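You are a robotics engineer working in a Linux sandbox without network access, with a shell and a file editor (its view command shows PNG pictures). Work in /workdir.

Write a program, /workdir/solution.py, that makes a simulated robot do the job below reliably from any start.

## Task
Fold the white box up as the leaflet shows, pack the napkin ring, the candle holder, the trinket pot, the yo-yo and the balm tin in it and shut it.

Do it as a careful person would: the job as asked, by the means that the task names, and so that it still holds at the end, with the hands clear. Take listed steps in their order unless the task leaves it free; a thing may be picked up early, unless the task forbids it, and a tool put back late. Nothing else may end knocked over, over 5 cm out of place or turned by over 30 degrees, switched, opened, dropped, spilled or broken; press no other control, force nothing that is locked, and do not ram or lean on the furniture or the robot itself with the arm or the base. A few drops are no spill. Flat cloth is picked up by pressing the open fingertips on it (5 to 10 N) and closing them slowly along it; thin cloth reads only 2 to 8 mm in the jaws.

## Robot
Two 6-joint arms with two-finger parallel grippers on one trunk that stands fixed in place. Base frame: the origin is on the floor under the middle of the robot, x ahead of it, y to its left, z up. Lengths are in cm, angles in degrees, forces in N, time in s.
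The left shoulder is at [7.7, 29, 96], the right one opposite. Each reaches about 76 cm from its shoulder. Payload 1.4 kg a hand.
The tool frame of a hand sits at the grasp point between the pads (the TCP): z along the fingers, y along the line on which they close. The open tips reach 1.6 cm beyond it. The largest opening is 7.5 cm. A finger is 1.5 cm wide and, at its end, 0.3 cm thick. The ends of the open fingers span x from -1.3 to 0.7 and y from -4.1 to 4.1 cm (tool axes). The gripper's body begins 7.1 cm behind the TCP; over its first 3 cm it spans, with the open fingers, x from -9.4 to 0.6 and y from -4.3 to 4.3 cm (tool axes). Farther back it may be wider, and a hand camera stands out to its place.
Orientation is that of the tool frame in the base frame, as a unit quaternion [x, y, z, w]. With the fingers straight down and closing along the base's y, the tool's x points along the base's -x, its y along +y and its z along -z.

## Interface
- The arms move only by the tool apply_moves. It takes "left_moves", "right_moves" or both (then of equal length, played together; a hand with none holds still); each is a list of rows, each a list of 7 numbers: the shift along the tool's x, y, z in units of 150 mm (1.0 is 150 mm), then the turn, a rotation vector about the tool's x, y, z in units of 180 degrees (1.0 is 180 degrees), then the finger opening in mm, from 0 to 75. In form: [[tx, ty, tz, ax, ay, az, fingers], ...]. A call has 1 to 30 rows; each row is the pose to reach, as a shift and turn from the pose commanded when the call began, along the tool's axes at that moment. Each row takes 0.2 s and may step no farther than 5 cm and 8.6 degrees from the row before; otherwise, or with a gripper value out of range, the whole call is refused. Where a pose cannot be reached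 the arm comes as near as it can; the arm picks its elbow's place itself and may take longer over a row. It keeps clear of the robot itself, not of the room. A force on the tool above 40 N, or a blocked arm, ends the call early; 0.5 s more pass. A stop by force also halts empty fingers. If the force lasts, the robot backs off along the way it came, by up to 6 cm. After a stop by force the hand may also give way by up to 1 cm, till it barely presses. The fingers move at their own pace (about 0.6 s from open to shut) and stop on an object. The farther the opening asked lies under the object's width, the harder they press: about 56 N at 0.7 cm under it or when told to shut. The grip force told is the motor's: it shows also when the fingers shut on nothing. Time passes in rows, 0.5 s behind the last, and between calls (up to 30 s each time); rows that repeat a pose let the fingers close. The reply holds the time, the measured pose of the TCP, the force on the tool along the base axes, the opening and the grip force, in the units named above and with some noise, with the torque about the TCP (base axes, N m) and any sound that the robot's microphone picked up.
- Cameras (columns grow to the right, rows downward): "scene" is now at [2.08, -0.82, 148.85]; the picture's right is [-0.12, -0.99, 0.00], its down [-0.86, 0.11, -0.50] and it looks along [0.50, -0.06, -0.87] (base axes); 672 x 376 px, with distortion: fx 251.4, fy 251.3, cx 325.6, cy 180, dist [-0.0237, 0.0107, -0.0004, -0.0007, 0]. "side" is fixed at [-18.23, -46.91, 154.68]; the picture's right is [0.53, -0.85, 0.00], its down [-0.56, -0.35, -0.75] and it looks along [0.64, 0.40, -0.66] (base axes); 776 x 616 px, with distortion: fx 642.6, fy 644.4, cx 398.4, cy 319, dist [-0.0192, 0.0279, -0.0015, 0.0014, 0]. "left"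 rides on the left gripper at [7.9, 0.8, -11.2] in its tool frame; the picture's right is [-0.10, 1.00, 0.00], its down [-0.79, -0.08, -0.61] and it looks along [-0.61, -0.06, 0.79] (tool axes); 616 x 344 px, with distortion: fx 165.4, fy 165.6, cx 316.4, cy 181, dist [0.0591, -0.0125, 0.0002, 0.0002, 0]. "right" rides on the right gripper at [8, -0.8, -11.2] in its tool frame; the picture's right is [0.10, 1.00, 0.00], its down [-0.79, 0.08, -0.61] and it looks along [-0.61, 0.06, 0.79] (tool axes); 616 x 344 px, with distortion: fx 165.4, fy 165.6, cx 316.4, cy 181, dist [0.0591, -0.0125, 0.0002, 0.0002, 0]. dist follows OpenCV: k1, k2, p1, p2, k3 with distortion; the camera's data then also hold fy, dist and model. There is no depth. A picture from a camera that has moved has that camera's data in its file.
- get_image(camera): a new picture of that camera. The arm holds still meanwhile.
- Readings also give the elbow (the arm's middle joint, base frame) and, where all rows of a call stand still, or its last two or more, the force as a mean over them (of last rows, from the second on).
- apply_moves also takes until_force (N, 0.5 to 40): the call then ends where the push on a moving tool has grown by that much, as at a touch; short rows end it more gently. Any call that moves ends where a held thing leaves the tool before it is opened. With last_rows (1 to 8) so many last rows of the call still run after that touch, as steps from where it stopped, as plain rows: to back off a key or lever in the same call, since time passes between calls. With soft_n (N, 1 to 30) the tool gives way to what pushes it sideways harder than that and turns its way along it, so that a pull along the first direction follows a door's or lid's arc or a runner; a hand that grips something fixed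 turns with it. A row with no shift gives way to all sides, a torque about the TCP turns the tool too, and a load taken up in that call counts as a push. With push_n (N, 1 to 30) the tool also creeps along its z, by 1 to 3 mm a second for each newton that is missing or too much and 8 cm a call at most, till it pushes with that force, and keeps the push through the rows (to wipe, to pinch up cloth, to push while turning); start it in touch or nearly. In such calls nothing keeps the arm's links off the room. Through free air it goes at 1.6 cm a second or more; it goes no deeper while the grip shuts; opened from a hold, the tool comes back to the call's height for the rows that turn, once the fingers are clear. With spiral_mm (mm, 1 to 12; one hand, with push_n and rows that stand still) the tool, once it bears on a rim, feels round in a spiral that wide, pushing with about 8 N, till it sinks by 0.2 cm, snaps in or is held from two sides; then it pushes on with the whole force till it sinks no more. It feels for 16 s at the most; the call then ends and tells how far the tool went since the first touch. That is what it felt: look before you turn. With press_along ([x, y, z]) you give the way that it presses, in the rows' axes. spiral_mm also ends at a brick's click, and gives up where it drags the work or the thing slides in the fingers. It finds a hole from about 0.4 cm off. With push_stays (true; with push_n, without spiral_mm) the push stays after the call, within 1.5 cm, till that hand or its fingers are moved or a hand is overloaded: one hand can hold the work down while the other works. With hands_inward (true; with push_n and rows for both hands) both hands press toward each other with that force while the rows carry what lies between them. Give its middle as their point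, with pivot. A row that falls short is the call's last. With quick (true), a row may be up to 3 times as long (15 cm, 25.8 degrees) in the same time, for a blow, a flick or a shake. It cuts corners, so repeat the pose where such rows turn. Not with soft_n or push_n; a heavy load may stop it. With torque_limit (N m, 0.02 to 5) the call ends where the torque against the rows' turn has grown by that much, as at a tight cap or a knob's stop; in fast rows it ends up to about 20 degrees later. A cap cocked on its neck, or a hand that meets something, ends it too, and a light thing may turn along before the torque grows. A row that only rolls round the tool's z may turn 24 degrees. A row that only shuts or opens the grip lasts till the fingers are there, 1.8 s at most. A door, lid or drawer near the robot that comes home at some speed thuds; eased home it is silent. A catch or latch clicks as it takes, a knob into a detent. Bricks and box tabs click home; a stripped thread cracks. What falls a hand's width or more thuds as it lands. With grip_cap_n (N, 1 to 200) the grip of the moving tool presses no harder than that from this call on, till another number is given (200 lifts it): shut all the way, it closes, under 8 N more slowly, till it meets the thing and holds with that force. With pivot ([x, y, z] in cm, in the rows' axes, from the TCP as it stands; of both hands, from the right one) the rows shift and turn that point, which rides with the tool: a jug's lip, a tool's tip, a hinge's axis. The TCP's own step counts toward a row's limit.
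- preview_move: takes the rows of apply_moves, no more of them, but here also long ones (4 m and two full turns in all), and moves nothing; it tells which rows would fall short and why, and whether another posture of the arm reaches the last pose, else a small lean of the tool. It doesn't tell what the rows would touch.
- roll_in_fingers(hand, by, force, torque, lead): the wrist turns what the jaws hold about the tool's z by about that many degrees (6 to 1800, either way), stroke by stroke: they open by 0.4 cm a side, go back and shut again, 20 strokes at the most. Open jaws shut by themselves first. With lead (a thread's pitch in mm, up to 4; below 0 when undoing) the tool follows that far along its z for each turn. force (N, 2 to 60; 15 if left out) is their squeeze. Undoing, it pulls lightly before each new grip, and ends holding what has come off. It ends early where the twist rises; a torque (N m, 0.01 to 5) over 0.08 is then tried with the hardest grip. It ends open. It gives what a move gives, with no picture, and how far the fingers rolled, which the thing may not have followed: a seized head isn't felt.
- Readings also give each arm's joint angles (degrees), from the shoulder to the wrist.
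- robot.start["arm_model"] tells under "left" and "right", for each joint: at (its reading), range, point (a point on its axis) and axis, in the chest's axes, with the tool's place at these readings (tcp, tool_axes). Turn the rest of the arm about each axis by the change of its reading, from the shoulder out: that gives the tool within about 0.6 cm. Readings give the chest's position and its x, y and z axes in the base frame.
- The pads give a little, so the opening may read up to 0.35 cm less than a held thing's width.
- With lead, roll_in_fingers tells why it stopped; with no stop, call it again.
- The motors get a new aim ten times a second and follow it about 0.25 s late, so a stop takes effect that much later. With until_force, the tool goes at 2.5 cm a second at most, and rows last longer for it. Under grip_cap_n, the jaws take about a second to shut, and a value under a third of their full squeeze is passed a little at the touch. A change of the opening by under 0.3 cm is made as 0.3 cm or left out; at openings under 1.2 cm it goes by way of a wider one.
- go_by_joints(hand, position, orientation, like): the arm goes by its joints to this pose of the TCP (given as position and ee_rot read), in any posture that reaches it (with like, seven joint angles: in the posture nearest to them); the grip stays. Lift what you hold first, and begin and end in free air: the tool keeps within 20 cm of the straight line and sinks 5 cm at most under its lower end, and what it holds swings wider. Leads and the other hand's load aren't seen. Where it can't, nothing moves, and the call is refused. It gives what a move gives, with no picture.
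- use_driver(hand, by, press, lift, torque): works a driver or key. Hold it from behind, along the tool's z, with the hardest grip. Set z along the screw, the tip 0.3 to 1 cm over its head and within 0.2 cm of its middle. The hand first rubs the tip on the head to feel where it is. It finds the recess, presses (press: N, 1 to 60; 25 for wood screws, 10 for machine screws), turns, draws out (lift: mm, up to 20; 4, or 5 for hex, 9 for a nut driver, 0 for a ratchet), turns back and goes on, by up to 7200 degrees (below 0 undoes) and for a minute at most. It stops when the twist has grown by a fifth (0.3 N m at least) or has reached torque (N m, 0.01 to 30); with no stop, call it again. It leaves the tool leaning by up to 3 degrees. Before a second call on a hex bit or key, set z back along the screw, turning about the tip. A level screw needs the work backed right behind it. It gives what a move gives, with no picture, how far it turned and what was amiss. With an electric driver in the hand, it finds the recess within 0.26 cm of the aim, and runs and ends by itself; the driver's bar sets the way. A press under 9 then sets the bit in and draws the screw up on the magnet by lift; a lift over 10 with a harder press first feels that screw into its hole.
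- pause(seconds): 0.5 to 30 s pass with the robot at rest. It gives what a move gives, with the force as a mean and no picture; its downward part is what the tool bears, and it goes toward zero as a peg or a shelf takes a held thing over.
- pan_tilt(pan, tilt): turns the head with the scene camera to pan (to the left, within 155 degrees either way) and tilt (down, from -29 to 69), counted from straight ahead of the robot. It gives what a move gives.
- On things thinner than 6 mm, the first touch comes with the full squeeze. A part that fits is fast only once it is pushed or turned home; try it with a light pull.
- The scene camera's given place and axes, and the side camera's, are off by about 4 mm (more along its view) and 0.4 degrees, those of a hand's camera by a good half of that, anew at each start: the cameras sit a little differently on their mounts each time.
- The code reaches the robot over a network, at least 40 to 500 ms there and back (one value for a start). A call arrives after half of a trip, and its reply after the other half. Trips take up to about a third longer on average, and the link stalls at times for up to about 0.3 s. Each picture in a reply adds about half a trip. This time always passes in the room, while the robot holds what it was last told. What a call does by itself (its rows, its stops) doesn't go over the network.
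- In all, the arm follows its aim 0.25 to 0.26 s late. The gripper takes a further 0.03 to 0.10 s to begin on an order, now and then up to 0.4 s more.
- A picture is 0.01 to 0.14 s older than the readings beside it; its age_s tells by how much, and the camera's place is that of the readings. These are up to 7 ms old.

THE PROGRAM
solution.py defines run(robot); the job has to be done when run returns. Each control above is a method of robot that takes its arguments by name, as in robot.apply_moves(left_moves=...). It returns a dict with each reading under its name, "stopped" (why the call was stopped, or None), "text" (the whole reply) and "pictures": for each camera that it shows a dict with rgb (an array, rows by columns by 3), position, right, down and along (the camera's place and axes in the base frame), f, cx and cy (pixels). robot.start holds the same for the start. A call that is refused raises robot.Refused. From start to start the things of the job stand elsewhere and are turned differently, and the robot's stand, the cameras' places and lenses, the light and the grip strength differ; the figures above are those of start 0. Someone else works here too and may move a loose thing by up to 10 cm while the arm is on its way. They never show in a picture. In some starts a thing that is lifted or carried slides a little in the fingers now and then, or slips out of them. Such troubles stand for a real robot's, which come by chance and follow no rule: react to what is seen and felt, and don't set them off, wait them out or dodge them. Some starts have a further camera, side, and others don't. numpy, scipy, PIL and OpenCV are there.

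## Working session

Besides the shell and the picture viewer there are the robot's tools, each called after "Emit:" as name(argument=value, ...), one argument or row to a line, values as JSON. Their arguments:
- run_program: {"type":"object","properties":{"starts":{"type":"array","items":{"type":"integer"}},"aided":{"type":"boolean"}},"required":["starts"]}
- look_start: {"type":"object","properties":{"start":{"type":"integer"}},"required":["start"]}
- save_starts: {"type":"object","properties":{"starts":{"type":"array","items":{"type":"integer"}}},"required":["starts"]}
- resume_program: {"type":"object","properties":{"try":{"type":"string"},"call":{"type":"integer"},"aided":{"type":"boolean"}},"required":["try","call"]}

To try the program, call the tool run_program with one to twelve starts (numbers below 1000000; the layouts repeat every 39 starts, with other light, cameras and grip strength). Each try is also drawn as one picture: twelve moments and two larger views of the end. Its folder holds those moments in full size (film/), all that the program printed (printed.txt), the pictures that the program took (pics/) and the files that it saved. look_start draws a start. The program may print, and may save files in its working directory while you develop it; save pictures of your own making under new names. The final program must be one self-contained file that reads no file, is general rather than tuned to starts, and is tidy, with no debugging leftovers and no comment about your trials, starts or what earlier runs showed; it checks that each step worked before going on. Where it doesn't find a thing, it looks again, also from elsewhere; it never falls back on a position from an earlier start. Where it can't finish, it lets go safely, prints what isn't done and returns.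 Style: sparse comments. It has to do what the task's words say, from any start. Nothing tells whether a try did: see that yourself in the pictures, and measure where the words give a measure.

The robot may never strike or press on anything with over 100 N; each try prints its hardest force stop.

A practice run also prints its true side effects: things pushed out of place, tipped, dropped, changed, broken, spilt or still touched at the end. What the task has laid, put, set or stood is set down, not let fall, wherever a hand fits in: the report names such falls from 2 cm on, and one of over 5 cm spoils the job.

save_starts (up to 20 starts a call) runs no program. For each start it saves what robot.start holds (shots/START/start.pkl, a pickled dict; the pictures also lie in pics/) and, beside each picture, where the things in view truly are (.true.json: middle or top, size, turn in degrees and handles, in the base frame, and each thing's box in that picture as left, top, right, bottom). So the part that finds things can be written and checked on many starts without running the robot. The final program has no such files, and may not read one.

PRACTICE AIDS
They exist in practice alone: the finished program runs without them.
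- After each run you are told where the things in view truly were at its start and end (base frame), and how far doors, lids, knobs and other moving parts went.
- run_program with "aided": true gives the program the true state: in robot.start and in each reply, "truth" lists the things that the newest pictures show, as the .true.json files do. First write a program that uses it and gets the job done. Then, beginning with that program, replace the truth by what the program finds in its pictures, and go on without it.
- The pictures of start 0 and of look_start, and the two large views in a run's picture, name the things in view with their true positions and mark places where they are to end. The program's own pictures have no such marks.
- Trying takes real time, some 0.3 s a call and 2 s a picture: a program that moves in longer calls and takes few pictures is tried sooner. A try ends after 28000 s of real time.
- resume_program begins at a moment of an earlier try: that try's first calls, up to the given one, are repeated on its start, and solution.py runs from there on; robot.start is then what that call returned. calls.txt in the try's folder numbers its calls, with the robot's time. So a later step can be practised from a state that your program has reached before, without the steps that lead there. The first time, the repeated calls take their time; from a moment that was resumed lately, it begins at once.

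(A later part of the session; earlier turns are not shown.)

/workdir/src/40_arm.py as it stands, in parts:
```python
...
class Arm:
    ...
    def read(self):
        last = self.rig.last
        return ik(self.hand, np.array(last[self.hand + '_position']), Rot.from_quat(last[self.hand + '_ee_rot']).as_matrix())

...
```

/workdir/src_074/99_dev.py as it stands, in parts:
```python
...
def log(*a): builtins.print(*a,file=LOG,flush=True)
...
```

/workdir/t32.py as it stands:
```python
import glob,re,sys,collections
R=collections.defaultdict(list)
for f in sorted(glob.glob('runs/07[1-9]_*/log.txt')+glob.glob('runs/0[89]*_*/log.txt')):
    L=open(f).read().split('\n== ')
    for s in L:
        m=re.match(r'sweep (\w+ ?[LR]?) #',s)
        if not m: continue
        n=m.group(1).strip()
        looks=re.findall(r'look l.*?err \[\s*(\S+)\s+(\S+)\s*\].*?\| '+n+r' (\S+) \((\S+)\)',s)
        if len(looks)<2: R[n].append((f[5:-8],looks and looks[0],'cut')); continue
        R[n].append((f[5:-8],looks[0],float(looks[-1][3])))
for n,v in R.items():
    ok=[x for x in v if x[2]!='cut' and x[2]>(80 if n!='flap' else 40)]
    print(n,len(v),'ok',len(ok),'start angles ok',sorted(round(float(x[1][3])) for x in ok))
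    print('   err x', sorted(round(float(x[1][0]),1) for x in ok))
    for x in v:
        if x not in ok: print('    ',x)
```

Emit:
run_program(
  starts=[1032,1071,1110,1005,1044,1083,1029,1009],
  aided=true,
)

```text
start 1032: the program ran to its end; ended at 1179 s after 690 calls; force stops 0; side effects: none; picture: runs/076_start1032/film.png
truly, at the start (base frame, cm): white box middle [43.2, 14.3, 74.1], turned 0.0 degrees; napkin ring middle [43.9, -11.1, 75.0], turned 19.0 degrees; white box inside top [43.2, 14.5, 74.3], turned 0.0 degrees; candle holder middle [39.9, -19.8, 75.0], turned 83.0 degrees; trinket pot middle [32.2, -21.1, 75.1], turned 50.0 degrees; yo-yo middle [50.5, -20.5, 75.1], turned 174.0 degrees; balm tin middle [53.4, -11.1, 74.9], turned 50.0 degrees; white box left front ear middle [32.9, 3.9, 74.1], turned to -0.0 degrees (shut 90.0, open 0.0); white box left side middle [33.0, 14.4, 74.1], turned to -0.0 degrees (shut 90.0, open 0.0); white box front wall middle [43.1, 3.8, 74.1], turned to -0.0 degrees (shut 90.0, open 0.0); white box wall top middle [43.1, 1.0, 74.1], turned to -0.0 degrees (shut 90.0, open 0.0); white box inner wall middle [43.1, -1.9, 74.1], turned to -0.0 degrees (shut 90.0, open 0.0); white box left back ear middle [33.0, 24.8, 74.1], turned to 0.0 degrees (shut 90.0, open 0.0); white box right front ear middle [53.3, 3.8, 74.1], turned to -0.0 degrees (shut 90.0, open 0.0); white box back wall middle [43.2, 24.8, 74.1], turned to -0.0 degrees (shut 90.0, open 0.0); white box right side middle [53.4, 14.3, 74.1], turned to -0.0 degrees (shut 90.0, open 0.0)
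truly, at the end (base frame, cm): white box middle [39.2, -1.3, 74.1], turned -3.0 degrees; napkin ring middle [35.2, -4.8, 75.3], turned 74.0 degrees; white box inside top [39.2, -1.2, 74.3], turned -3.0 degrees; candle holder middle [42.7, -5.0, 75.3], turned 151.0 degrees; trinket pot middle [39.0, -0.4, 75.4], turned 89.0 degrees; yo-yo middle [35.9, 3.7, 75.4], turned -113.0 degrees; balm tin middle [43.0, 3.3, 75.2], turned 118.0 degrees; white box wall top middle [38.8, -8.9, 79.2], turned to 91.7 degrees (shut 90.0, open 0.0); white box left front ear middle [34.1, -8.7, 76.7], turned to 89.6 degrees (shut 90.0, open 0.0); white box front wall middle [38.8, -9.3, 76.7], turned to 89.5 degrees (shut 90.0, open 0.0)
truly, parts that move: white box left front ear turns from 90 (shut) to 0 (open) degrees: -0 at the start, -77 to 163.8 on the way, 89.6 at the end; white box left side turns from 90 (shut) to 0 (open) degrees: -0 at the start, -0 to 160.8 on the way, 89.4 at the end; white box front wall turns from 90 (shut) to 0 (open) degrees: -0 at the start, -0.3 to 90.5 on the way, 89.5 at the end; white box wall top turns from 90 (shut) to 0 (open) degrees: -0 at the start, -0.4 to 91.8 on the way, 91.7 at the end; white box inner wall turns from 90 (shut) to 0 (open) degrees: -0 at the start, -0 to 126.1 on the way, 88.7 at the end; white box left back ear turns from 90 (shut) to 0 (open) degrees: 0 at the start, -76.9 to 164.9 on the way, 89.5 at the end; white box right front ear turns from 90 (shut) to 0 (open) degrees: -0 at the start, -70.3 to 167.6 on the way, 89.6 at the end; white box back wall turns from 90 (shut) to 0 (open) degrees: -0 at the start, -0.2 to 90.5 on the way, 87.6 at the end
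The box is folded, packed and shut.

start 1071: the program ran to its end; ended at 1199 s after 715 calls; force stops 1, the hardest at 40 N; side effects: none; picture: runs/076_start1071/film.png
truly, at the start (base frame, cm): white box middle [43.2, 14.3, 74.1], turned 0.0 degrees; napkin ring middle [43.9, -11.1, 75.0], turned 19.0 degrees; white box inside top [43.2, 14.5, 74.3], turned 0.0 degrees; candle holder middle [39.9, -19.8, 75.0], turned 83.0 degrees; trinket pot middle [32.2, -21.1, 75.1], turned 50.0 degrees; yo-yo middle [50.5, -20.5, 75.1], turned 174.0 degrees; balm tin middle [53.4, -11.1, 74.9], turned 50.0 degrees; white box left side middle [33.0, 14.4, 74.1], turned to -0.0 degrees (shut 90.0, open 0.0); white box left front ear middle [32.9, 3.9, 74.1], turned to -0.0 degrees (shut 90.0, open 0.0); white box front wall middle [43.1, 3.8, 74.1], turned to -0.0 degrees (shut 90.0, open 0.0); white box wall top middle [43.1, 1.0, 74.1], turned to -0.0 degrees (shut 90.0, open 0.0); white box left back ear middle [33.0, 24.8, 74.1], turned to 0.0 degrees (shut 90.0, open 0.0); white box inner wall middle [43.1, -1.9, 74.1], turned to -0.0 degrees (shut 90.0, open 0.0); white box back wall middle [43.2, 24.8, 74.1], turned to -0.0 degrees (shut 90.0, open 0.0); white box right side middle [53.4, 14.3, 74.1], turned to -0.0 degrees (shut 90.0, open 0.0); white box right front ear middle [53.3, 3.8, 74.1], turned to -0.0 degrees (shut 90.0, open 0.0)
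truly, at the end (base frame, cm): white box middle [39.3, -2.2, 74.1], turned -2.0 degrees; napkin ring middle [35.4, -6.0, 75.3], turned 70.0 degrees; white box inside top [39.3, -2.1, 74.3], turned -2.0 degrees; candle holder middle [42.9, -5.9, 75.3], turned 153.0 degrees; trinket pot middle [39.9, -0.5, 75.4], turned 91.0 degrees; yo-yo middle [35.8, 2.4, 75.4], turned -112.0 degrees; balm tin middle [43.3, 2.7, 75.2], turned 115.0 degrees; white box wall top middle [39.0, -9.8, 79.2], turned to 91.4 degrees (shut 90.0, open 0.0); white box left front ear middle [34.3, -9.6, 76.7], turned to 89.6 degrees (shut 90.0, open 0.0); white box front wall middle [39.0, -10.2, 76.7], turned to 89.5 degrees (shut 90.0, open 0.0); white box inner wall middle [39.1, -9.5, 76.7], turned to 88.4 degrees (shut 90.0, open 0.0); white box lid flap middle [39.1, -9.0, 77.1], turned to 86.3 degrees (shut 90.0, open 0.0)
truly, parts that move: white box left side turns from 90 (shut) to 0 (open) degrees: -0 at the start, -0 to 156.4 on the way, 89.4 at the end; white box left front ear turns from 90 (shut) to 0 (open) degrees: -0 at the start, -63.4 to 165.8 on the way, 89.6 at the end; white box front wall turns from 90 (shut) to 0 (open) degrees: -0 at the start, -0.5 to 90.5 on the way, 89.5 at the end; white box wall top turns from 90 (shut) to 0 (open) degrees: -0 at the start, -2 to 92.1 on the way, 91.4 at the end; white box left back ear turns from 90 (shut) to 0 (open) degrees: 0 at the start, -63.3 to 166.5 on the way, 90.2 at the end; white box inner wall turns from 90 (shut) to 0 (open) degrees: -0 at the start, -0 to 127.5 on the way, 88.4 at the end; white box back wall turns from 90 (shut) to 0 (open) degrees: -0 at the start, -0.3 to 90.5 on the way, 88.2 at the end;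 white box right side turns from 90 (shut) to 0 (open) degrees: -0 at the start, -0 to 157.1 on the way, 89.2 at the end
The box is folded, packed and shut.

start 1110: the program ran to its end; ended at 1762 s after 887 calls; force stops 0; side effects: balm tin was dropped, not set down; balm tin was let fall 5 cm into its place; picture: runs/076_start1110/film.png
truly, at the start (base frame, cm): white box middle [43.2, 14.3, 74.1], turned 0.0 degrees; napkin ring middle [43.9, -11.1, 75.0], turned 19.0 degrees; white box inside top [43.2, 14.5, 74.3], turned 0.0 degrees; candle holder middle [39.9, -19.8, 75.0], turned 83.0 degrees; trinket pot middle [32.2, -21.1, 75.1], turned 50.0 degrees; yo-yo middle [50.5, -20.5, 75.1], turned 174.0 degrees; balm tin middle [53.4, -11.1, 74.9], turned 50.0 degrees; white box left front ear middle [32.9, 3.9, 74.1], turned to -0.0 degrees (shut 90.0, open 0.0); white box left side middle [33.0, 14.4, 74.1], turned to -0.0 degrees (shut 90.0, open 0.0); white box front wall middle [43.1, 3.8, 74.1], turned to -0.0 degrees (shut 90.0, open 0.0); white box wall top middle [43.1, 1.0, 74.1], turned to -0.0 degrees (shut 90.0, open 0.0); white box inner wall middle [43.1, -1.9, 74.1], turned to -0.0 degrees (shut 90.0, open 0.0); white box left back ear middle [33.0, 24.8, 74.1], turned to 0.0 degrees (shut 90.0, open 0.0); white box back wall middle [43.2, 24.8, 74.1], turned to -0.0 degrees (shut 90.0, open 0.0); white box right front ear middle [53.3, 3.8, 74.1], turned to -0.0 degrees (shut 90.0, open 0.0); white box right side middle [53.4, 14.3, 74.1], turned to -0.0 degrees (shut 90.0, open 0.0)
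truly, at the end (base frame, cm): white box middle [39.4, -3.3, 74.1], turned -1.0 degrees; napkin ring middle [42.7, -8.1, 75.3], turned 83.0 degrees; white box inside top [39.4, -3.1, 74.3], turned -1.0 degrees; candle holder middle [35.7, 0.1, 75.3], turned 145.0 degrees; trinket pot middle [35.8, -6.5, 75.4], turned 91.0 degrees; yo-yo middle [43.7, 1.1, 75.4], turned -98.0 degrees; balm tin middle [44.2, -3.7, 75.2], turned 90.0 degrees; white box wall top middle [39.2, -10.9, 79.3], turned to 81.4 degrees (shut 90.0, open 0.0); white box front wall middle [39.2, -11.2, 76.7], turned to 89.5 degrees (shut 90.0, open 0.0); white box inner wall middle [39.2, -10.5, 76.8], turned to 97.7 degrees (shut 90.0, open 0.0); white box right front ear middle [44.0, -11.0, 76.7], turned to 89.6 degrees (shut 90.0, open 0.0); white box left front ear middle [34.4, -10.8, 76.7], turned to 89.6 degrees (shut 90.0, open 0.0); white box right side middle [47.0, -3.5, 76.7], turned to 89.1 degrees (shut 90.0, open 0.0); white box left side middle [31.7, -3.2, 76.7], turned to 89.1 degrees (shut 90.0, open 0.0); white box lid flap middle [39.5, 3.1, 94.1], turned to 24.2 degrees (shut 90.0, open 0.0); white box right lid wing middle [46.8, 4.0, 85.1], turned to 87.8 degrees (shut 90.0, open 0.0)
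truly, parts that move: white box left front ear turns from 90 (shut) to 0 (open) degrees: -0 at the start, -58.1 to 165.3 on the way, 89.6 at the end; white box left side turns from 90 (shut) to 0 (open) degrees: -0 at the start, -0 to 154.8 on the way, 89.1 at the end; white box front wall turns from 90 (shut) to 0 (open) degrees: -0 at the start, -0.2 to 90.5 on the way, 89.5 at the end; white box wall top turns from 90 (shut) to 0 (open) degrees: -0 at the start, -0.5 to 90.7 on the way, 81.4 at the end; white box inner wall turns from 90 (shut) to 0 (open) degrees: -0 at the start, -0 to 127.1 on the way, 97.7 at the end; white box left back ear turns from 90 (shut) to 0 (open) degrees: 0 at the start, -58.1 to 162.8 on the way, 89.5 at the end; white box back wall turns from 90 (shut) to 0 (open) degrees: -0 at the start, -0.2 to 90.5 on the way, 88.1 at the end; white box right front ear turns from 90 (shut) to 0 (open) degrees: -0 at the start, -30.4 to 164.9 on the way, 89.6 at the end
CRASH

start 1005: the program ran to its end; ended at 1436 s after 878 calls; force stops 1, the hardest at 40 N; side effects: none; picture: runs/076_start1005/film.png
truly, at the start (base frame, cm): white box middle [41.1, 31.3, 74.1], turned -14.0 degrees; napkin ring middle [34.5, 0.0, 75.0], turned 175.0 degrees; white box inside top [41.1, 31.5, 74.3], turned -14.0 degrees; candle holder middle [55.1, 3.8, 75.0], turned 3.0 degrees; trinket pot middle [45.8, 2.6, 75.1], turned -93.0 degrees; yo-yo middle [61.5, -9.4, 75.1], turned 109.0 degrees; balm tin middle [32.7, -11.5, 74.9], turned 7.0 degrees; white box left front ear middle [28.6, 23.6, 74.1], turned to -0.0 degrees (shut 90.0, open 0.0); white box front wall middle [38.5, 21.1, 74.1], turned to -0.0 degrees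 (shut 90.0, open 0.0); white box left side middle [31.1, 33.8, 74.1], turned to -0.0 degrees (shut 90.0, open 0.0); white box wall top middle [37.8, 18.3, 74.1], turned to -0.0 degrees (shut 90.0, open 0.0); white box inner wall middle [37.1, 15.6, 74.1], turned to -0.0 degrees (shut 90.0, open 0.0); white box right front ear middle [48.4, 18.6, 74.1], turned to -0.0 degrees (shut 90.0, open 0.0); white box left back ear middle [33.7, 43.9, 74.1], turned to 0.0 degrees (shut 90.0, open 0.0); white box right side middle [51.0, 28.8, 74.1], turned to -0.0 degrees (shut 90.0, open 0.0); white box back wall middle [43.6, 41.4, 74.1], turned to -0.0 degrees (shut 90.0, open 0.0)
truly, at the end (base frame, cm): white box middle [39.5, -1.9, 74.1], turned -2.0 degrees; napkin ring middle [35.7, -5.5, 75.3], turned -144.0 degrees; white box inside top [39.5, -1.8, 74.3], turned -2.0 degrees; candle holder middle [43.1, -5.1, 75.3], turned 54.0 degrees; trinket pot middle [39.0, -0.9, 75.4], turned -29.0 degrees; yo-yo middle [36.2, 3.1, 75.4], turned 175.0 degrees; balm tin middle [43.0, 2.6, 75.2], turned 48.0 degrees; white box wall top middle [39.2, -9.5, 79.2], turned to 91.7 degrees (shut 90.0, open 0.0); white box left front ear middle [34.5, -9.4, 76.7], turned to 89.6 degrees (shut 90.0, open 0.0); white box front wall middle [39.2, -9.9, 76.7], turned to 89.5 degrees (shut 90.0, open 0.0); white box inner wall middle [39.2, -9.2, 76.7], turned to 88.8 degrees (shut 90.0, open 0.0)
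truly, parts that move: white box left front ear turns from 90 (shut) to 0 (open) degrees: -0 at the start, -75.2 to 162.1 on the way, 89.6 at the end; white box front wall turns from 90 (shut) to 0 (open) degrees: -0 at the start, -0.2 to 90.5 on the way, 89.5 at the end; white box left side turns from 90 (shut) to 0 (open) degrees: -0 at the start, -0 to 160.1 on the way, 89.4 at the end; white box wall top turns from 90 (shut) to 0 (open) degrees: -0 at the start, -0.4 to 92.2 on the way, 91.7 at the end; white box inner wall turns from 90 (shut) to 0 (open) degrees: -0 at the start, -0.1 to 126.5 on the way, 88.8 at the end; white box right front ear turns from 90 (shut) to 0 (open) degrees: -0 at the start, -72.7 to 167.7 on the way, 89.6 at the end; white box left back ear turns from 90 (shut) to 0 (open) degrees: 0 at the start, -75.2 to 162.3 on the way, 89.4 at the end; white box right side turns from 90 (shut) to 0 (open) degrees: -0 at the start, -0 to 159.5 on the way, 89.4 at the end
The box is folded, packed and shut.

start 1044: the program ran to its end; ended at 769 s after 490 calls; force stops 5, the hardest at 40 N; side effects: gift box is still touched; picture: runs/076_start1044/film.png
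truly, at the start (base frame, cm): white box middle [41.1, 31.3, 74.1], turned -14.0 degrees; napkin ring middle [34.5, 0.0, 75.0], turned 175.0 degrees; white box inside top [41.1, 31.5, 74.3], turned -14.0 degrees; candle holder middle [55.1, 3.8, 75.0], turned 3.0 degrees; trinket pot middle [45.8, 2.6, 75.1], turned -93.0 degrees; yo-yo middle [61.5, -9.4, 75.1], turned 109.0 degrees; balm tin middle [32.7, -11.5, 74.9], turned 7.0 degrees; white box left front ear middle [28.6, 23.6, 74.1], turned to -0.0 degrees (shut 90.0, open 0.0); white box left side middle [31.1, 33.8, 74.1], turned to -0.0 degrees (shut 90.0, open 0.0); white box front wall middle [38.5, 21.1, 74.1], turned to -0.0 degrees (shut 90.0, open 0.0); white box wall top middle [37.8, 18.3, 74.1], turned to -0.0 degrees (shut 90.0, open 0.0); white box inner wall middle [37.1, 15.6, 74.1], turned to -0.0 degrees (shut 90.0, open 0.0); white box left back ear middle [33.7, 43.9, 74.1], turned to 0.0 degrees (shut 90.0, open 0.0); white box right front ear middle [48.4, 18.6, 74.1], turned to -0.0 degrees (shut 90.0, open 0.0); white box right side middle [51.0, 28.8, 74.1], turned to -0.0 degrees (shut 90.0, open 0.0); white box back wall middle [43.6, 41.4, 74.1], turned to -0.0 degrees (shut 90.0, open 0.0)
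truly, at the end (base frame, cm): white box middle [31.6, 21.6, 74.1], turned -4.0 degrees; napkin ring middle [39.7, -5.0, 75.0], turned 166.0 degrees; white box inside top [31.6, 21.8, 74.3], turned -4.0 degrees; candle holder middle [53.2, -12.3, 75.0], turned -10.0 degrees; trinket pot middle [49.5, -4.1, 75.1], turned -102.0 degrees; yo-yo middle [61.5, -9.4, 75.1], turned 109.0 degrees; balm tin middle [32.7, -11.5, 74.9], turned 7.0 degrees; white box back wall middle [32.3, 32.1, 74.1], turned to 0.1 degrees (shut 90.0, open 0.0); white box left side middle [23.6, 22.2, 76.7], turned to 81.8 degrees (shut 90.0, open 0.0); white box left back ear middle [22.8, 32.2, 76.4], turned to -33.4 degrees (shut 90.0, open 0.0); white box right back ear middle [42.2, 31.3, 75.4], turned to 0.6 degrees (shut 90.0, open 0.0); white box right side middle [41.5, 20.9, 75.4], turned to 28.0 degrees (shut 90.0, open 0.0); white box lid middle [33.0, 42.0, 74.1], turned to -0.1 degrees (shut 90.0, open 0.0); white box front wall middle [30.9, 11.2, 74.2], turned to 0.1 degrees (shut 90.0, open 0.0); white box left lid wing middle [23.9, 43.0, 74.2], turned to 0.2 degrees (shut 90.0, open 0.0); white box left front ear middle [21.3, 12.3, 76.4], turned to -33.3 degrees (shut 90.0, open 0.0)
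truly, parts that move: white box left front ear turns from 90 (shut) to 0 (open) degrees: -0 at the start, -71.8 to 0.3 on the way, -33.3 at the end; white box left side turns from 90 (shut) to 0 (open) degrees: -0 at the start, -0 to 159.3 on the way, 81.8 at the end; white box front wall turns from 90 (shut) to 0 (open) degrees: -0 at the start, -0.2 to 0.3 on the way, 0.1 at the end; white box wall top turns from 90 (shut) to 0 (open) degrees: -0 at the start, -0.4 to 7.2 on the way, -0.1 at the end; white box inner wall turns from 90 (shut) to 0 (open) degrees: -0 at the start, -0 to 65.7 on the way, 29.1 at the end; white box left back ear turns from 90 (shut) to 0 (open) degrees: 0 at the start, -71.7 to 0.3 on the way, -33.4 at the end; white box right front ear turns from 90 (shut) to 0 (open) degrees: -0 at the start, -0 to 0.1 on the way, -0 at the end; white box right side turns from 90 (shut) to 0 (open) degrees: -0 at the start, -0 to 62.1 on the way, 28 at the end
CRASH

start 1083: the program ran to its end; ended at 2049 s after 1346 calls; force stops 0; side effects: none; picture: runs/076_start1083/film.png
truly, at the start (base frame, cm): white box middle [41.1, 31.3, 74.1], turned -14.0 degrees; napkin ring middle [34.5, 0.0, 75.0], turned 175.0 degrees; white box inside top [41.1, 31.5, 74.3], turned -14.0 degrees; candle holder middle [55.1, 3.8, 75.0], turned 3.0 degrees; trinket pot middle [45.8, 2.6, 75.1], turned -93.0 degrees; yo-yo middle [61.5, -9.4, 75.1], turned 109.0 degrees; balm tin middle [32.7, -11.5, 74.9], turned 7.0 degrees; white box front wall middle [38.5, 21.1, 74.1], turned to -0.0 degrees (shut 90.0, open 0.0); white box wall top middle [37.8, 18.3, 74.1], turned to -0.0 degrees (shut 90.0, open 0.0); white box left front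 ear middle [28.6, 23.6, 74.1], turned to -0.0 degrees (shut 90.0, open 0.0); white box left side middle [31.1, 33.8, 74.1], turned to -0.0 degrees (shut 90.0, open 0.0); white box inner wall middle [37.1, 15.6, 74.1], turned to -0.0 degrees (shut 90.0, open 0.0); white box right front ear middle [48.4, 18.6, 74.1], turned to -0.0 degrees (shut 90.0, open 0.0); white box right side middle [51.0, 28.8, 74.1], turned to -0.0 degrees (shut 90.0, open 0.0); white box back wall middle [43.6, 41.4, 74.1], turned to -0.0 degrees (shut 90.0, open 0.0); white box left back ear middle [33.7, 43.9, 74.1], turned to 0.0 degrees (shut 90.0, open 0.0)
truly, at the end (base frame, cm): white box middle [39.3, -2.1, 74.1], turned -3.0 degrees; napkin ring middle [35.1, -5.9, 75.3], turned -145.0 degrees; white box inside top [39.3, -1.9, 74.3], turned -3.0 degrees; candle holder middle [43.1, -5.6, 75.3], turned 48.0 degrees; trinket pot middle [38.6, -1.1, 75.4], turned -44.0 degrees; yo-yo middle [35.8, 2.9, 75.4], turned 168.0 degrees; balm tin middle [42.8, 2.2, 75.2], turned 47.0 degrees; white box wall top middle [38.9, -9.7, 79.3], turned to 90.5 degrees (shut 90.0, open 0.0); white box left front ear middle [34.1, -9.5, 76.7], turned to 89.6 degrees (shut 90.0, open 0.0); white box front wall middle [38.9, -10.0, 76.7], turned to 89.5 degrees (shut 90.0, open 0.0); white box inner wall middle [38.9, -9.4, 76.7], turned to 89.5 degrees (shut 90.0, open 0.0); white box lid flap middle [38.9, -8.9, 77.5], turned to 87.4 degrees (shut 90.0, open 0.0)
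truly, parts that move: white box front wall turns from 90 (shut) to 0 (open) degrees: -0 at the start, -0.3 to 90.5 on the way, 89.5 at the end; white box wall top turns from 90 (shut) to 0 (open) degrees: -0 at the start, -0.5 to 90.9 on the way, 90.5 at the end; white box left front ear turns from 90 (shut) to 0 (open) degrees: -0 at the start, -70.6 to 165.5 on the way, 89.6 at the end; white box left side turns from 90 (shut) to 0 (open) degrees: -0 at the start, -0 to 159.1 on the way, 89.3 at the end; white box inner wall turns from 90 (shut) to 0 (open) degrees: -0 at the start, -0 to 126.9 on the way, 89.5 at the end; white box right front ear turns from 90 (shut) to 0 (open) degrees: -0 at the start, -54.4 to 164.7 on the way, 89.6 at the end; white box right side turns from 90 (shut) to 0 (open) degrees: -0 at the start, -0 to 154.4 on the way, 88.9 at the end; white box back wall turns from 90 (shut) to 0 (open) degrees: -0 at the start, -0.2 to 90.5 on the way, 87.5 at the end
The box is folded, packed and shut.

start 1029: the program ran to its end; ended at 1919 s after 1120 calls; force stops 0; side effects: none; picture: runs/076_start1029/film.png
truly, at the start (base frame, cm): white box middle [37.4, 23.1, 74.1], turned 3.0 degrees; napkin ring middle [21.6, -7.1, 75.0], turned 51.0 degrees; white box inside top [37.4, 23.2, 74.3], turned 3.0 degrees; candle holder middle [20.7, -24.4, 75.0], turned -140.0 degrees; trinket pot middle [50.8, -7.1, 75.1], turned 106.0 degrees; yo-yo middle [32.3, -2.0, 75.1], turned -125.0 degrees; balm tin middle [34.9, -18.7, 74.9], turned -163.0 degrees; white box left front ear middle [27.7, 12.0, 74.1], turned to -0.0 degrees (shut 90.0, open 0.0); white box wall top middle [38.1, 9.7, 74.1], turned to -0.0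 degrees (shut 90.0, open 0.0); white box inner wall middle [38.2, 6.9, 74.1], turned to -0.0 degrees (shut 90.0, open 0.0); white box front wall middle [37.9, 12.6, 74.1], turned to -0.0 degrees (shut 90.0, open 0.0); white box left side middle [27.2, 22.5, 74.1], turned to -0.0 degrees (shut 90.0, open 0.0); white box right front ear middle [48.1, 13.1, 74.1], turned to -0.0 degrees (shut 90.0, open 0.0); white box left back ear middle [26.6, 32.9, 74.1], turned to 0.0 degrees (shut 90.0, open 0.0); white box right side middle [47.6, 23.6, 74.1], turned to -0.0 degrees (shut 90.0, open 0.0); white box back wall middle [36.8, 33.5, 74.1], turned to -0.0 degrees (shut 90.0, open 0.0)
truly, at the end (base frame, cm): white box middle [37.1, -2.2, 74.1], turned -1.0 degrees; napkin ring middle [33.1, -5.7, 75.3], turned 127.0 degrees; white box inside top [37.1, -2.0, 74.3], turned -1.0 degrees; candle holder middle [40.7, -5.9, 75.3], turned -102.0 degrees; trinket pot middle [37.4, -1.0, 75.4], turned 167.0 degrees; yo-yo middle [33.5, 2.1, 75.4], turned -85.0 degrees; balm tin middle [41.2, 2.1, 75.2], turned -94.0 degrees; new sleeve middle [29.0, 80.0, 77.0], turned -90.0 degrees; white box wall top middle [37.0, -9.8, 79.2], turned to 91.8 degrees (shut 90.0, open 0.0); white box left front ear middle [32.2, -9.7, 76.7], turned to 89.6 degrees (shut 90.0, open 0.0); white box front wall middle [36.9, -10.1, 76.7], turned to 89.5 degrees (shut 90.0, open 0.0); white box inner wall middle [37.0, -9.5, 76.7], turned to 88.4 degrees (shut 90.0, open 0.0); white box lid flap middle [37.0, -9.0, 77.2], turned to 86.5 degrees (shut 90.0, open 0.0)
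truly, parts that move: white box left front ear turns from 90 (shut) to 0 (open) degrees: -0 at the start, -63.8 to 163.3 on the way, 89.6 at the end; white box wall top turns from 90 (shut) to 0 (open) degrees: -0 at the start, -0.7 to 92.1 on the way, 91.8 at the end; white box inner wall turns from 90 (shut) to 0 (open) degrees: -0 at the start, -0 to 127.5 on the way, 88.4 at the end; white box front wall turns from 90 (shut) to 0 (open) degrees: -0 at the start, -0.2 to 90.5 on the way, 89.5 at the end; white box left side turns from 90 (shut) to 0 (open) degrees: -0 at the start, -0 to 156.6 on the way, 89.4 at the end; white box right front ear turns from 90 (shut) to 0 (open) degrees: -0 at the start, -70.6 to 165.7 on the way, 89.6 at the end; white box left back ear turns from 90 (shut) to 0 (open) degrees: 0 at the start, -63.7 to 164.9 on the way, 89.5 at the end; white box right side turns from 90 (shut) to 0 (open) degrees: -0 at the start, -0 to 158.8 on the way, 89.4 at the end
The box is folded, packed and shut.

start 1009: the program ran to its end; ended at 1184 s after 769 calls; force stops 0; side effects: none; picture: runs/076_start1009/film.png
truly, at the start (base frame, cm): white box middle [44.3, 30.8, 74.1], turned -1.0 degrees; napkin ring middle [28.8, -3.5, 75.0], turned -80.0 degrees; white box inside top [44.3, 30.9, 74.3], turned -1.0 degrees; candle holder middle [41.5, 3.2, 75.0], turned 162.0 degrees; trinket pot middle [43.5, -12.8, 75.1], turned -63.0 degrees; yo-yo middle [54.7, -3.0, 75.1], turned 76.0 degrees; balm tin middle [57.2, 7.7, 74.9], turned 5.0 degrees; white box left front ear middle [33.8, 20.5, 74.1], turned to -0.0 degrees (shut 90.0, open 0.0); white box left side middle [34.1, 31.0, 74.1], turned to -0.0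 degrees (shut 90.0, open 0.0); white box front wall middle [44.0, 20.3, 74.1], turned to -0.0 degrees (shut 90.0, open 0.0); white box wall top middle [43.9, 17.4, 74.1], turned to -0.0 degrees (shut 90.0, open 0.0); white box inner wall middle [43.9, 14.6, 74.1], turned to -0.0 degrees (shut 90.0, open 0.0); white box left back ear middle [34.4, 41.4, 74.1], turned to 0.0 degrees (shut 90.0, open 0.0); white box back wall middle [44.6, 41.2, 74.1], turned to -0.0 degrees (shut 90.0, open 0.0); white box right front ear middle [54.2, 20.0, 74.1], turned to -0.0 degrees (shut 90.0, open 0.0); white box right side middle [54.5, 30.5, 74.1], turned to -0.0 degrees (shut 90.0, open 0.0)
truly, at the end (base frame, cm): white box middle [38.6, -3.6, 74.1], turned -2.0 degrees; napkin ring middle [34.2, -7.3, 75.3], turned -53.0 degrees; white box inside top [38.6, -3.4, 74.3], turned -2.0 degrees; candle holder middle [41.9, -7.2, 75.3], turned -157.0 degrees; trinket pot middle [39.6, -1.8, 75.4], turned 0.0 degrees; yo-yo middle [34.0, -1.1, 75.4], turned 133.0 degrees; balm tin middle [43.1, 1.3, 75.2], turned 42.0 degrees; white box wall top middle [38.3, -11.2, 79.2], turned to 91.4 degrees (shut 90.0, open 0.0); white box left front ear middle [33.6, -11.0, 76.7], turned to 89.6 degrees (shut 90.0, open 0.0); white box front wall middle [38.3, -11.5, 76.7], turned to 89.4 degrees (shut 90.0, open 0.0); white box inner wall middle [38.3, -10.8, 76.7], turned to 87.8 degrees (shut 90.0, open 0.0); white box lid flap middle [38.3, -10.4, 77.2], turned to 87.5 degrees (shut 90.0, open 0.0); white box right front ear middle [43.0, -11.4, 76.7], turned to 89.6 degrees (shut 90.0, open 0.0)
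truly, parts that move: white box left front ear turns from 90 (shut) to 0 (open) degrees: -0 at the start, -78.8 to 163.9 on the way, 89.6 at the end; white box left side turns from 90 (shut) to 0 (open) degrees: -0 at the start, -0 to 161.4 on the way, 89.5 at the end; white box front wall turns from 90 (shut) to 0 (open) degrees: -0 at the start, -0.2 to 90.5 on the way, 89.4 at the end; white box wall top turns from 90 (shut) to 0 (open) degrees: -0 at the start, -1 to 92.7 on the way, 91.4 at the end; white box inner wall turns from 90 (shut) to 0 (open) degrees: -0 at the start, -0 to 129.2 on the way, 87.8 at the end; white box left back ear turns from 90 (shut) to 0 (open) degrees: 0 at the start, -78.8 to 163.6 on the way, 89.5 at the end; white box back wall turns from 90 (shut) to 0 (open) degrees: -0 at the start, -0.2 to 90.5 on the way, 87.6 at the end; white box right front ear turns from 90 (shut) to 0 (open) degrees: -0 at the start, -55 to 162.7 on the way, 89.6 at the end
The box is folded, packed and shut.
```

```bash
cd /workdir && python3 - <<'EOF'
s=open('t32.py').read()
s=s.replace("if len(looks)<2:","first=re.findall(r'\\| '+n+r' (\\S+) \\((\\S+)\\)',s); looks=[('0','0')+x for x in first]\n        if len(looks)<2:").replace("'runs/07[1-9]_*/log.txt')+glob.glob('runs/0[89]*_*/log.txt')","'runs/'+sys.argv[1]+'_*/log.txt')").replace("    print('   err x'","    0 and print('   err x'")
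open('t32.py','w').write(s)
EOF
python3 t32.py 076; for d in runs/076_*; do echo "$d: $(grep -h 'FAILED' $d/log.txt | cut -c10-70 | tr '\n' ';')"; done;  awk '/== sweep side R/{f=1} f' runs/076_start1044/log.txt | grep -v "scan\|^  File\|^    [a-z~^]" | cut -c1-135 | head -75
```

```text
side L 11 ok 10 start angles ok [17, 18, 18, 18, 18, 18, 18, 22, 82, 82]
     ('076_start1029', [], 'cut')
side R 26 ok 7 start angles ok [15, 17, 18, 51, 54, 57, 72]
     ('076_start1005', ('0', '0', '11', '15.3'), 31.1)
     ('076_start1005', ('0', '0', '27', '31.1'), 31.3)
     ('076_start1005', ('0', '0', '26', '31.3'), 71.9)
     ('076_start1032', ('0', '0', '48', '16.2'), 16.3)
     ('076_start1032', ('0', '0', '1', '30.5'), 'cut')
     ('076_start1044', ('0', '0', '15', '15.4'), 20.3)
     ('076_start1044', ('0', '0', '13', '20.3'), 20.3)
     ('076_start1044', ('0', '0', '14', '20.3'), 20.4)
     ('076_start1044', ('0', '0', '12', '20.4'), 20.3)
     ('076_start1044', ('0', '0', '12', '20.3'), 20.5)
     ('076_start1044', ('0', '0', '-1', '28.5'), 'cut')
     ('076_start1071', ('0', '0', '10', '14.8'), 19.6)
     ('076_start1083', ('0', '0', '13', '16.8'), 20.8)
     ('076_start1083', ('0', '0', '15', '20.8'), 20.9)
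     ('076_start1083', ('0', '0', '14', '20.9'), 20.8)
     ('076_start1083', ('0', '0', '16', '20.8'), 20.9)
     ('076_start1083', ('0', '0', '14', '20.9'), 20.8)
     ('076_start1083', ('0', '0', '-2', '30.7'), 'cut')
     ('076_start1110', ('0', '0', '16', '16.9'), 50.9)
wing L 8 ok 7 start angles ok [17, 18, 18, 20, 20, 22, 22]
     ('076_start1029', [], 'cut')
wing R 20 ok 7 start angles ok [16, 16, 20, 21, 25, 27, 45]
     ('076_start1071', ('0', '0', '14', '15.4'), 20.0)
     ('076_start1071', ('0', '0', '18', '20.0'), 26.9)
     ('076_start1083', ('0', '0', '24', '25.5'), 28.0)
     ('076_start1083', ('0', '0', '27', '28.0'), 27.4)
     ('076_start1083', ('0', '0', '26', '27.4'), 28.2)
     ('076_start1083', ('0', '0', '27', '28.2'), 27.3)
     ('076_start1083', ('0', '0', '26', '27.3'), 28.7)
     ('076_start1083', ('0', '0', '31', '32.6'), 30.6)
     ('076_start1083', ('0', '0', '30', '30.6'), 30.7)
     ('076_start1083', ('0', '0', '30', '30.7'), 30.7)
     ('076_start1083', ('0', '0', '30', '30.7'), 30.7)
     ('076_start1083', ('0', '0', '30', '30.7'), 30.7)
     ('076_start1083', ('0', '0', '35', '36.7'), 44.6)
flap 7 ok 7 start angles ok [19, 19, 19, 19, 19, 19, 20]
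runs/076_start1005: Moved('the trinket pot is not in the fingers');Blocked('stopped in row 5 (left hand): the force on the tool ;
runs/076_start1009: 
runs/076_start1029: Blocked('left hand out of reach, approached as far as the arm;Blocked('left hand out of reach, approached as far as the arm;Blocked('left hand out of reach, approached as far as the arm;Moved('the napkin ring is not in the fingers');Failed('the wing L does not come up');Blocked('left hand out of reach, approached as far as the arm;
runs/076_start1032: Failed('I cannot see the box');
runs/076_start1044: Blocked('stopped in row 3 (left hand): the force on the tool ;Blocked('stopped in row 3 (left hand): the force on the tool ;Blocked('stopped in row 3 (left hand): the force on the tool ;Blocked('stopped in row 3 (left hand): the force on the tool ;Blocked('stopped in row 3 (left hand): the force on the tool ;Failed('the side R springs back');Failed('I cannot see the box');
runs/076_start1071: Blocked('stopped in row 7 (left hand): the force on the tool ;
runs/076_start1083: Failed('the side R springs back');Failed('the side R does not come up');Moved('the yo-yo is not in the fingers');Failed('the wing R springs back');Failed('the wing R springs back');
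runs/076_start1110: Moved('the balm tin has slipped out');Failed('something is under the lid');Failed('the lid does not stay shut');Failed('the lid does not stay shut');Failed('the lid does not stay shut');Failed('the lid does not stay shut');Failed('the lid does not stay shut');
== sweep side R #334 t=528 real=577
  poor look ('left',) 0.98 41 [0.03 0.05 0.4 ]
   #337 look s l 0.96/178 moved 0.24 [40.4  21.83] -2.3 err [0.2  0.13] -0.3 | side R 15 (15.4)
     15 est 20 f 11.0 side R 15.2 | l [12.68 -0.11  0.35] e[-0.36 -0.11 -0.29] F[1.7, 0.3, 0.6] w0.0 46.1 
     28 est 28 f 11.0 side R 26.2 | l [12.39 -0.06  1.34] e[-0.23 -0.06 -0.38] F[6.3, 0.4, -1.8] w0.0 46.3 
     41 est 50 f 10.8 side R 20.3 | l [11.15 -0.01  2.31] e[-0.82 -0.01 -0.51] F[5.8, 0.0, -0.9] w0.0 46.1 
     55 est 66 f 7.2 side R 20.3 | l [10.01  0.08  3.22] e[-0.99  0.08 -0.6 ] F[0.3, -0.7, -2.7] w0.0 46.0 
     71 est 79 f 5.0 side R 20.3 | l [8.94 0.12 4.18] e[-0.8   0.12 -0.39] F[8.3, 0.1, -1.1] w0.0 45.7 
     84 est 92 f 5.0 side R 20.3 | l [7.86 0.01 4.42] e[-0.74  0.01 -0.35] F[5.8, 0.0, -2.1] w0.0 45.5 
     97 est 105 f 5.2 side R 20.3 | l [6.87 0.01 4.36] e[-0.7   0.01 -0.3 ] F[3.3, 0.2, -0.2] w0.0 45.8 
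     110 est 120 f 5.8 side R 20.3 | l [5.87 0.03 3.96] e[-0.84  0.03 -0.35] F[-2.5, -0.7, -1.0] w0.0 45.8 
     125 est 138 f 6.6 side R 20.3 | l [4.41 0.06 3.54] e[-1.39  0.06 -0.42] F[8.8, 0.1, -1.8] w0.0 45.9 
     143 est 151 f 7.5 side R 20.3 | l [3.68 0.05 2.68] e[-1.15  0.05 -0.54] F[6.2, 0.3, -1.6] w0.0 46.1 
     156 est 164 f 8.2 side R 20.3 | l [3.29 0.07 1.73] e[-0.98  0.07 -0.75] F[6.2, 0.9, -1.5] w0.0 46.0 
   #355 look l 0.98/108 moved 0.17 [40.48 21.89] -2.5 err [0.18 0.09] -0.5 | side R 16 (20.3) | front ear R -12 (0.1) | back ear R 1 (0
== sweep side R #356 t=560 real=619
  poor look ('left',) 0.98 44 [0.02 0.04 0.25]
   #359 look s l 0.95/176 moved 0.21 [40.51 22.04] -2.3 err [0.21 0.24] 0.7 | side R 13 (20.3) | front ear R 5 (0.1)
     13 est 22 f 11.0 side R 18.6 | l [12.62 -0.19  0.5 ] e[-0.46 -0.19 -0.03] F[3.2, -0.2, 1.7] w0.0 37.6 
     26 est 27 f 11.0 side R 25.1 | l [12.44 -0.19  1.13] e[-0.24 -0.19 -0.49] F[5.7, 0.7, -1.6] w0.0 37.6 
     39 est 50 f 10.8 side R 20.3 | l [11.19 -0.04  2.3 ] e[-0.86 -0.04 -0.54] F[7.1, 0.0, -1.7] w0.0 37.6 
     55 est 63 f 7.1 side R 20.3 | l [10.31 -0.08  3.47] e[-0.74 -0.08 -0.46] F[1.1, 0.8, -2.0] w0.0 38.4 
     68 est 73 f 6.5 side R 20.3 | l [9.45 0.02 4.07] e[-0.59  0.02 -0.44] F[0.4, 0.0, -1.8] w0.0 38.3 
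     81 est 87 f 6.5 side R 20.3 | l [ 8.21 -0.05  4.55] e[-0.71 -0.05 -0.3 ] F[9.0, 1.1, -1.1] w0.0 37.8 
     94 est 100 f 6.5 side R 20.3 | l [ 7.24 -0.08  4.43] e[-0.59 -0.08 -0.38] F[8.4, -0.1, -1.8] w0.0 37.7 
     107 est 115 f 7.0 side R 20.3 | l [ 6.11 -0.02  4.17] e[-0.8  -0.02 -0.39] F[8.9, 0.2, -1.7] w0.0 37.1 
     120 est 130 f 6.1 side R 20.3 | l [4.86 0.01 3.94] e[-1.15  0.01 -0.28] F[8.3, 0.1, -1.6] w0.0 37.5 
     135 est 143 f 6.9 side R 20.3 | l [4.04 0.08 3.29] e[-1.06  0.08 -0.38] F[8.2, 0.7, -2.6] w0.0 37.8 
     148 est 153 f 7.5 side R 20.3 | l [3.72 0.07 2.52] e[-0.74  0.07 -0.5 ] F[5.9, 0.2, -1.8] w0.0 37.6 
     159 est 163 f 8.1 side R 20.3 | l [3.47 0.12 1.69] e[-0.59  0.12 -0.69] F[5.5, 0.6, -2.7] w0.0 37.7 
   #378 look l 0.98/104 moved 0.17 [40.6  22.07] -2.6 err [0.2  0.17] 0.4 | side R 18 (20.3) | front ear R -16 (0.1) | back ear R 0 (0.
== sweep side R #379 t=593 real=660
  poor look ('left',) 0.91 43 [0.02 0.05 0.31]
   #382 look s l 0.95/175 moved 0.13 [40.61 22.18] -2.5 err [0.21 0.18] 0.5 | side R 14 (20.3) | front ear R 5 (0.1)
     14 est 22 f 11.0 side R 19.9 | l [12.63 -0.16  0.61] e[-0.45 -0.16  0.16] F[6.6, 0.7, 2.4] w0.0 45.9 
     27 est 29 f 11.0 side R 28.1 | l [12.35 -0.17  1.38] e[-0.32 -0.17 -0.16] F[5.8, 0.0, -0.4] w0.0 46.0 
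     40 est 49 f 10.9 side R 20.4 | l [11.23 -0.09  2.08] e[-0.81 -0.09 -0.56] F[8.9, 0.4, -2.3] w0.0 46.2 
     54 est 56 f 7.2 side R 20.4 | l [10.82 -0.05  3.65] e[-0.27 -0.05 -0.14] F[5.6, 0.2, -1.5] w0.0 46.0 
     67 est 71 f 6.5 side R 20.4 | l [ 9.6  -0.02  3.87] e[-0.48 -0.02 -0.41] F[2.7, 0.4, -1.9] w0.0 45.7 
     80 est 84 f 6.5 side R 20.4 | l [ 8.52 -0.08  4.46] e[-0.45 -0.08 -0.23] F[2.8, 0.2, -2.1] w0.0 46.1 
     93 est 98 f 6.5 side R 20.4 | l [ 7.4  -0.07  4.45] e[-0.46 -0.07 -0.26] F[1.3, 0.6, -1.1] w0.0 46.4 
     106 est 112 f 7.0 side R 20.4 | l [ 6.37 -0.1   4.1 ] e[-0.58 -0.1  -0.35] F[2.1, -0.4, -2.3] w0.0 45.7 
     119 est 125 f 7.6 side R 20.4 | l [ 5.43 -0.02  3.83] e[-0.65 -0.02 -0.31] F[7.4, 0.4, -1.6] w0.0 45.9 
     132 est 141 f 8.3 side R 20.4 | l [4.17 0.1  3.31] e[-1.12  0.1  -0.38] F[8.1, 0.2, -1.4] w0.0 45.6 
     146 est 151 f 7.5 side R 20.4 | l [3.85 0.1  2.58] e[-0.71  0.1  -0.43] F[7.4, 0.8, -2.5] w0.0 45.4 
     159 est 162 f 8.1 side R 20.4 | l [3.67 0.13 1.72] e[-0.4   0.13 -0.55] F[7.7, -0.3, -2.3] w0.0 45.9 
   #401 look l 0.98/103 moved 0.14 [40.68 22.24] -2.7 err [0.18 0.14] 0.3 | side R 18 (20.4) | front ear R -16 (0.1) | back ear R 0 (0.
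== sweep side R #402 t=626 real=704
  poor look ('left',) 0.98 47 [0.02 0.04 0.22]
   #405 look s l 0.98/178 moved 0.12 [40.7  22.32] -2.6 err [0.2  0.22] 0.4 | side R 12 (20.4) | front ear R 7 (0.1)
     12 est 22 f 11.0 side R 19.8 | l [12.62 -0.15  0.54] e[-0.5  -0.15 -0.02] F[7.5, 0.4, 2.0] w0.0 46.0 
     25 est 29 f 11.0 side R 27.0 | l [12.34 -0.15  1.2 ] e[-0.41 -0.15 -0.46] F[12.4, 1.3, -1.4] w0.0 46.0 
     38 est 52 f 10.8 side R 20.3 | l [11.03 -0.11  2.27] e[-1.13 -0.11 -0.6 ] F[6.8, 0.6, -2.2] w0.0 45.3 
     57 est 68 f 6.5 side R 20.3 | l [ 9.9  -0.02  3.92] e[-0.98 -0.02 -0.32] F[6.5, 0.3, -1.5] w0.0 45.5 
     73 est 82 f 5.0 side R 20.3 | l [8.72 0.03 4.58] e[-0.89  0.03 -0.2 ] F[9.7, -0.5, -1.3] w0.0 45.5 
     87 est 99 f 5.0 side R 20.3 | l [ 7.3  -0.06  4.77] e[-1.08 -0.06 -0.15] F[8.3, -0.4, -0.5] w0.0 46.2 
     104 est 117 f 5.1 side R 20.3 | l [ 5.82 -0.03  4.52] e[-1.25 -0.03 -0.11] F[8.3, 0.6, -2.0] w0.0 46.2 
     122 est 132 f 6.0 side R 20.3 | l [ 4.69 -0.01  3.9 ] e[-1.12 -0.01 -0.21] F[5.9, -0.3, -0.6] w0.0 46.0 
     137 est 148 f 6.7 side R 20.3 | l [3.65 0.06 3.11] e[-1.23  0.06 -0.38] F[7.7, 0.6, -1.5] w0.0 46.5 
     153 est 168 f 7.5 side R 20.3 | l [3.03 0.12 2.05] e[-1.08  0.12 -0.55] F[5.9, -0.4, -2.6] w0.0 45.9 
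   #422 look l 0.98/106 moved 0.14 [40.74 22.32] -3.0 err [0.14 0.12] 0.0 | side R 18 (20.3) | front ear R -16 (0.0) | back ear R -0 (0
== sweep side R #423 t=657 real=743
  poor look ('left',) 0.93 43 [0.02 0.05 0.24]
   #426 look s l 0.96/175 moved 0.18 [40.78 22.43] -2.7 err [0.18 0.23] 0.3 | side R 12 (20.3) | front ear R 7 (0.0)
     12 est 21 f 11.0 side R 21.9 | l [12.65 -0.17  0.58] e[-0.47 -0.17  0.13] F[1.3, 0.7, 1.2] w0.0 39.6 
     25 est 33 f 11.0 side R 33.8 | l [12.19 -0.1   1.56] e[-0.56 -0.1   0.02] F[-4.9, -0.9, 0.4] w0.0 38.7 
     38 est 46 f 9.3 side R 20.5 | l [11.46 -0.14  2.33] e[-0.69 -0.14 -0.25] F[8.5, 1.1, -1.5] w0.0 39.5 
     51 est 56 f 5.8 side R 20.5 | l [10.84 -0.07  3.41] e[-0.47 -0.07 -0.19] F[0.6, 0.2, -2.3] w0.0 38.9 
     64 est 68 f 5.0 side R 20.5 | l [ 9.89 -0.02  4.12] e[-0.44 -0.02 -0.14] F[5.7, 0.9, -1.5] w0.0 38.5 
     77 est 80 f 5.0 side R 20.5 | l [8.87 0.03 4.55] e[-0.37  0.03 -0.1 ] F[8.4, -0.8, -1.5] w0.0 38.8 
     90 est 94 f 5.0 side R 20.5 | l [ 7.65 -0.09  4.67] e[-0.44 -0.09 -0.09] F[9.3, -0.1, -1.4] w0.0 39.3 
     103 est 106 f 5.1 side R 20.5 | l [6.74 0.03 4.49] e[-0.37  0.03 -0.04] F[4.5, -0.8, -0.7] w0.0 38.6 
     116 est 122 f 5.7 side R 20.5 | l [5.64 0.   4.05] e[-0.57  0.   -0.14] F[8.2, -0.5, -1.7] w0.0 39.0 
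     129 est 136 f 6.3 side R 20.5 | l [4.52 0.03 3.6 ] e[-0.83  0.03 -0.16] F[8.3, 0.0, -1.7] w0.0 38.7 
     142 est 148 f 6.9 side R 20.5 | l [3.93 0.15 2.8 ] e[-0.69  0.15 -0.35] F[7.9, 0.5, -1.0] w0.0 39.0 
```

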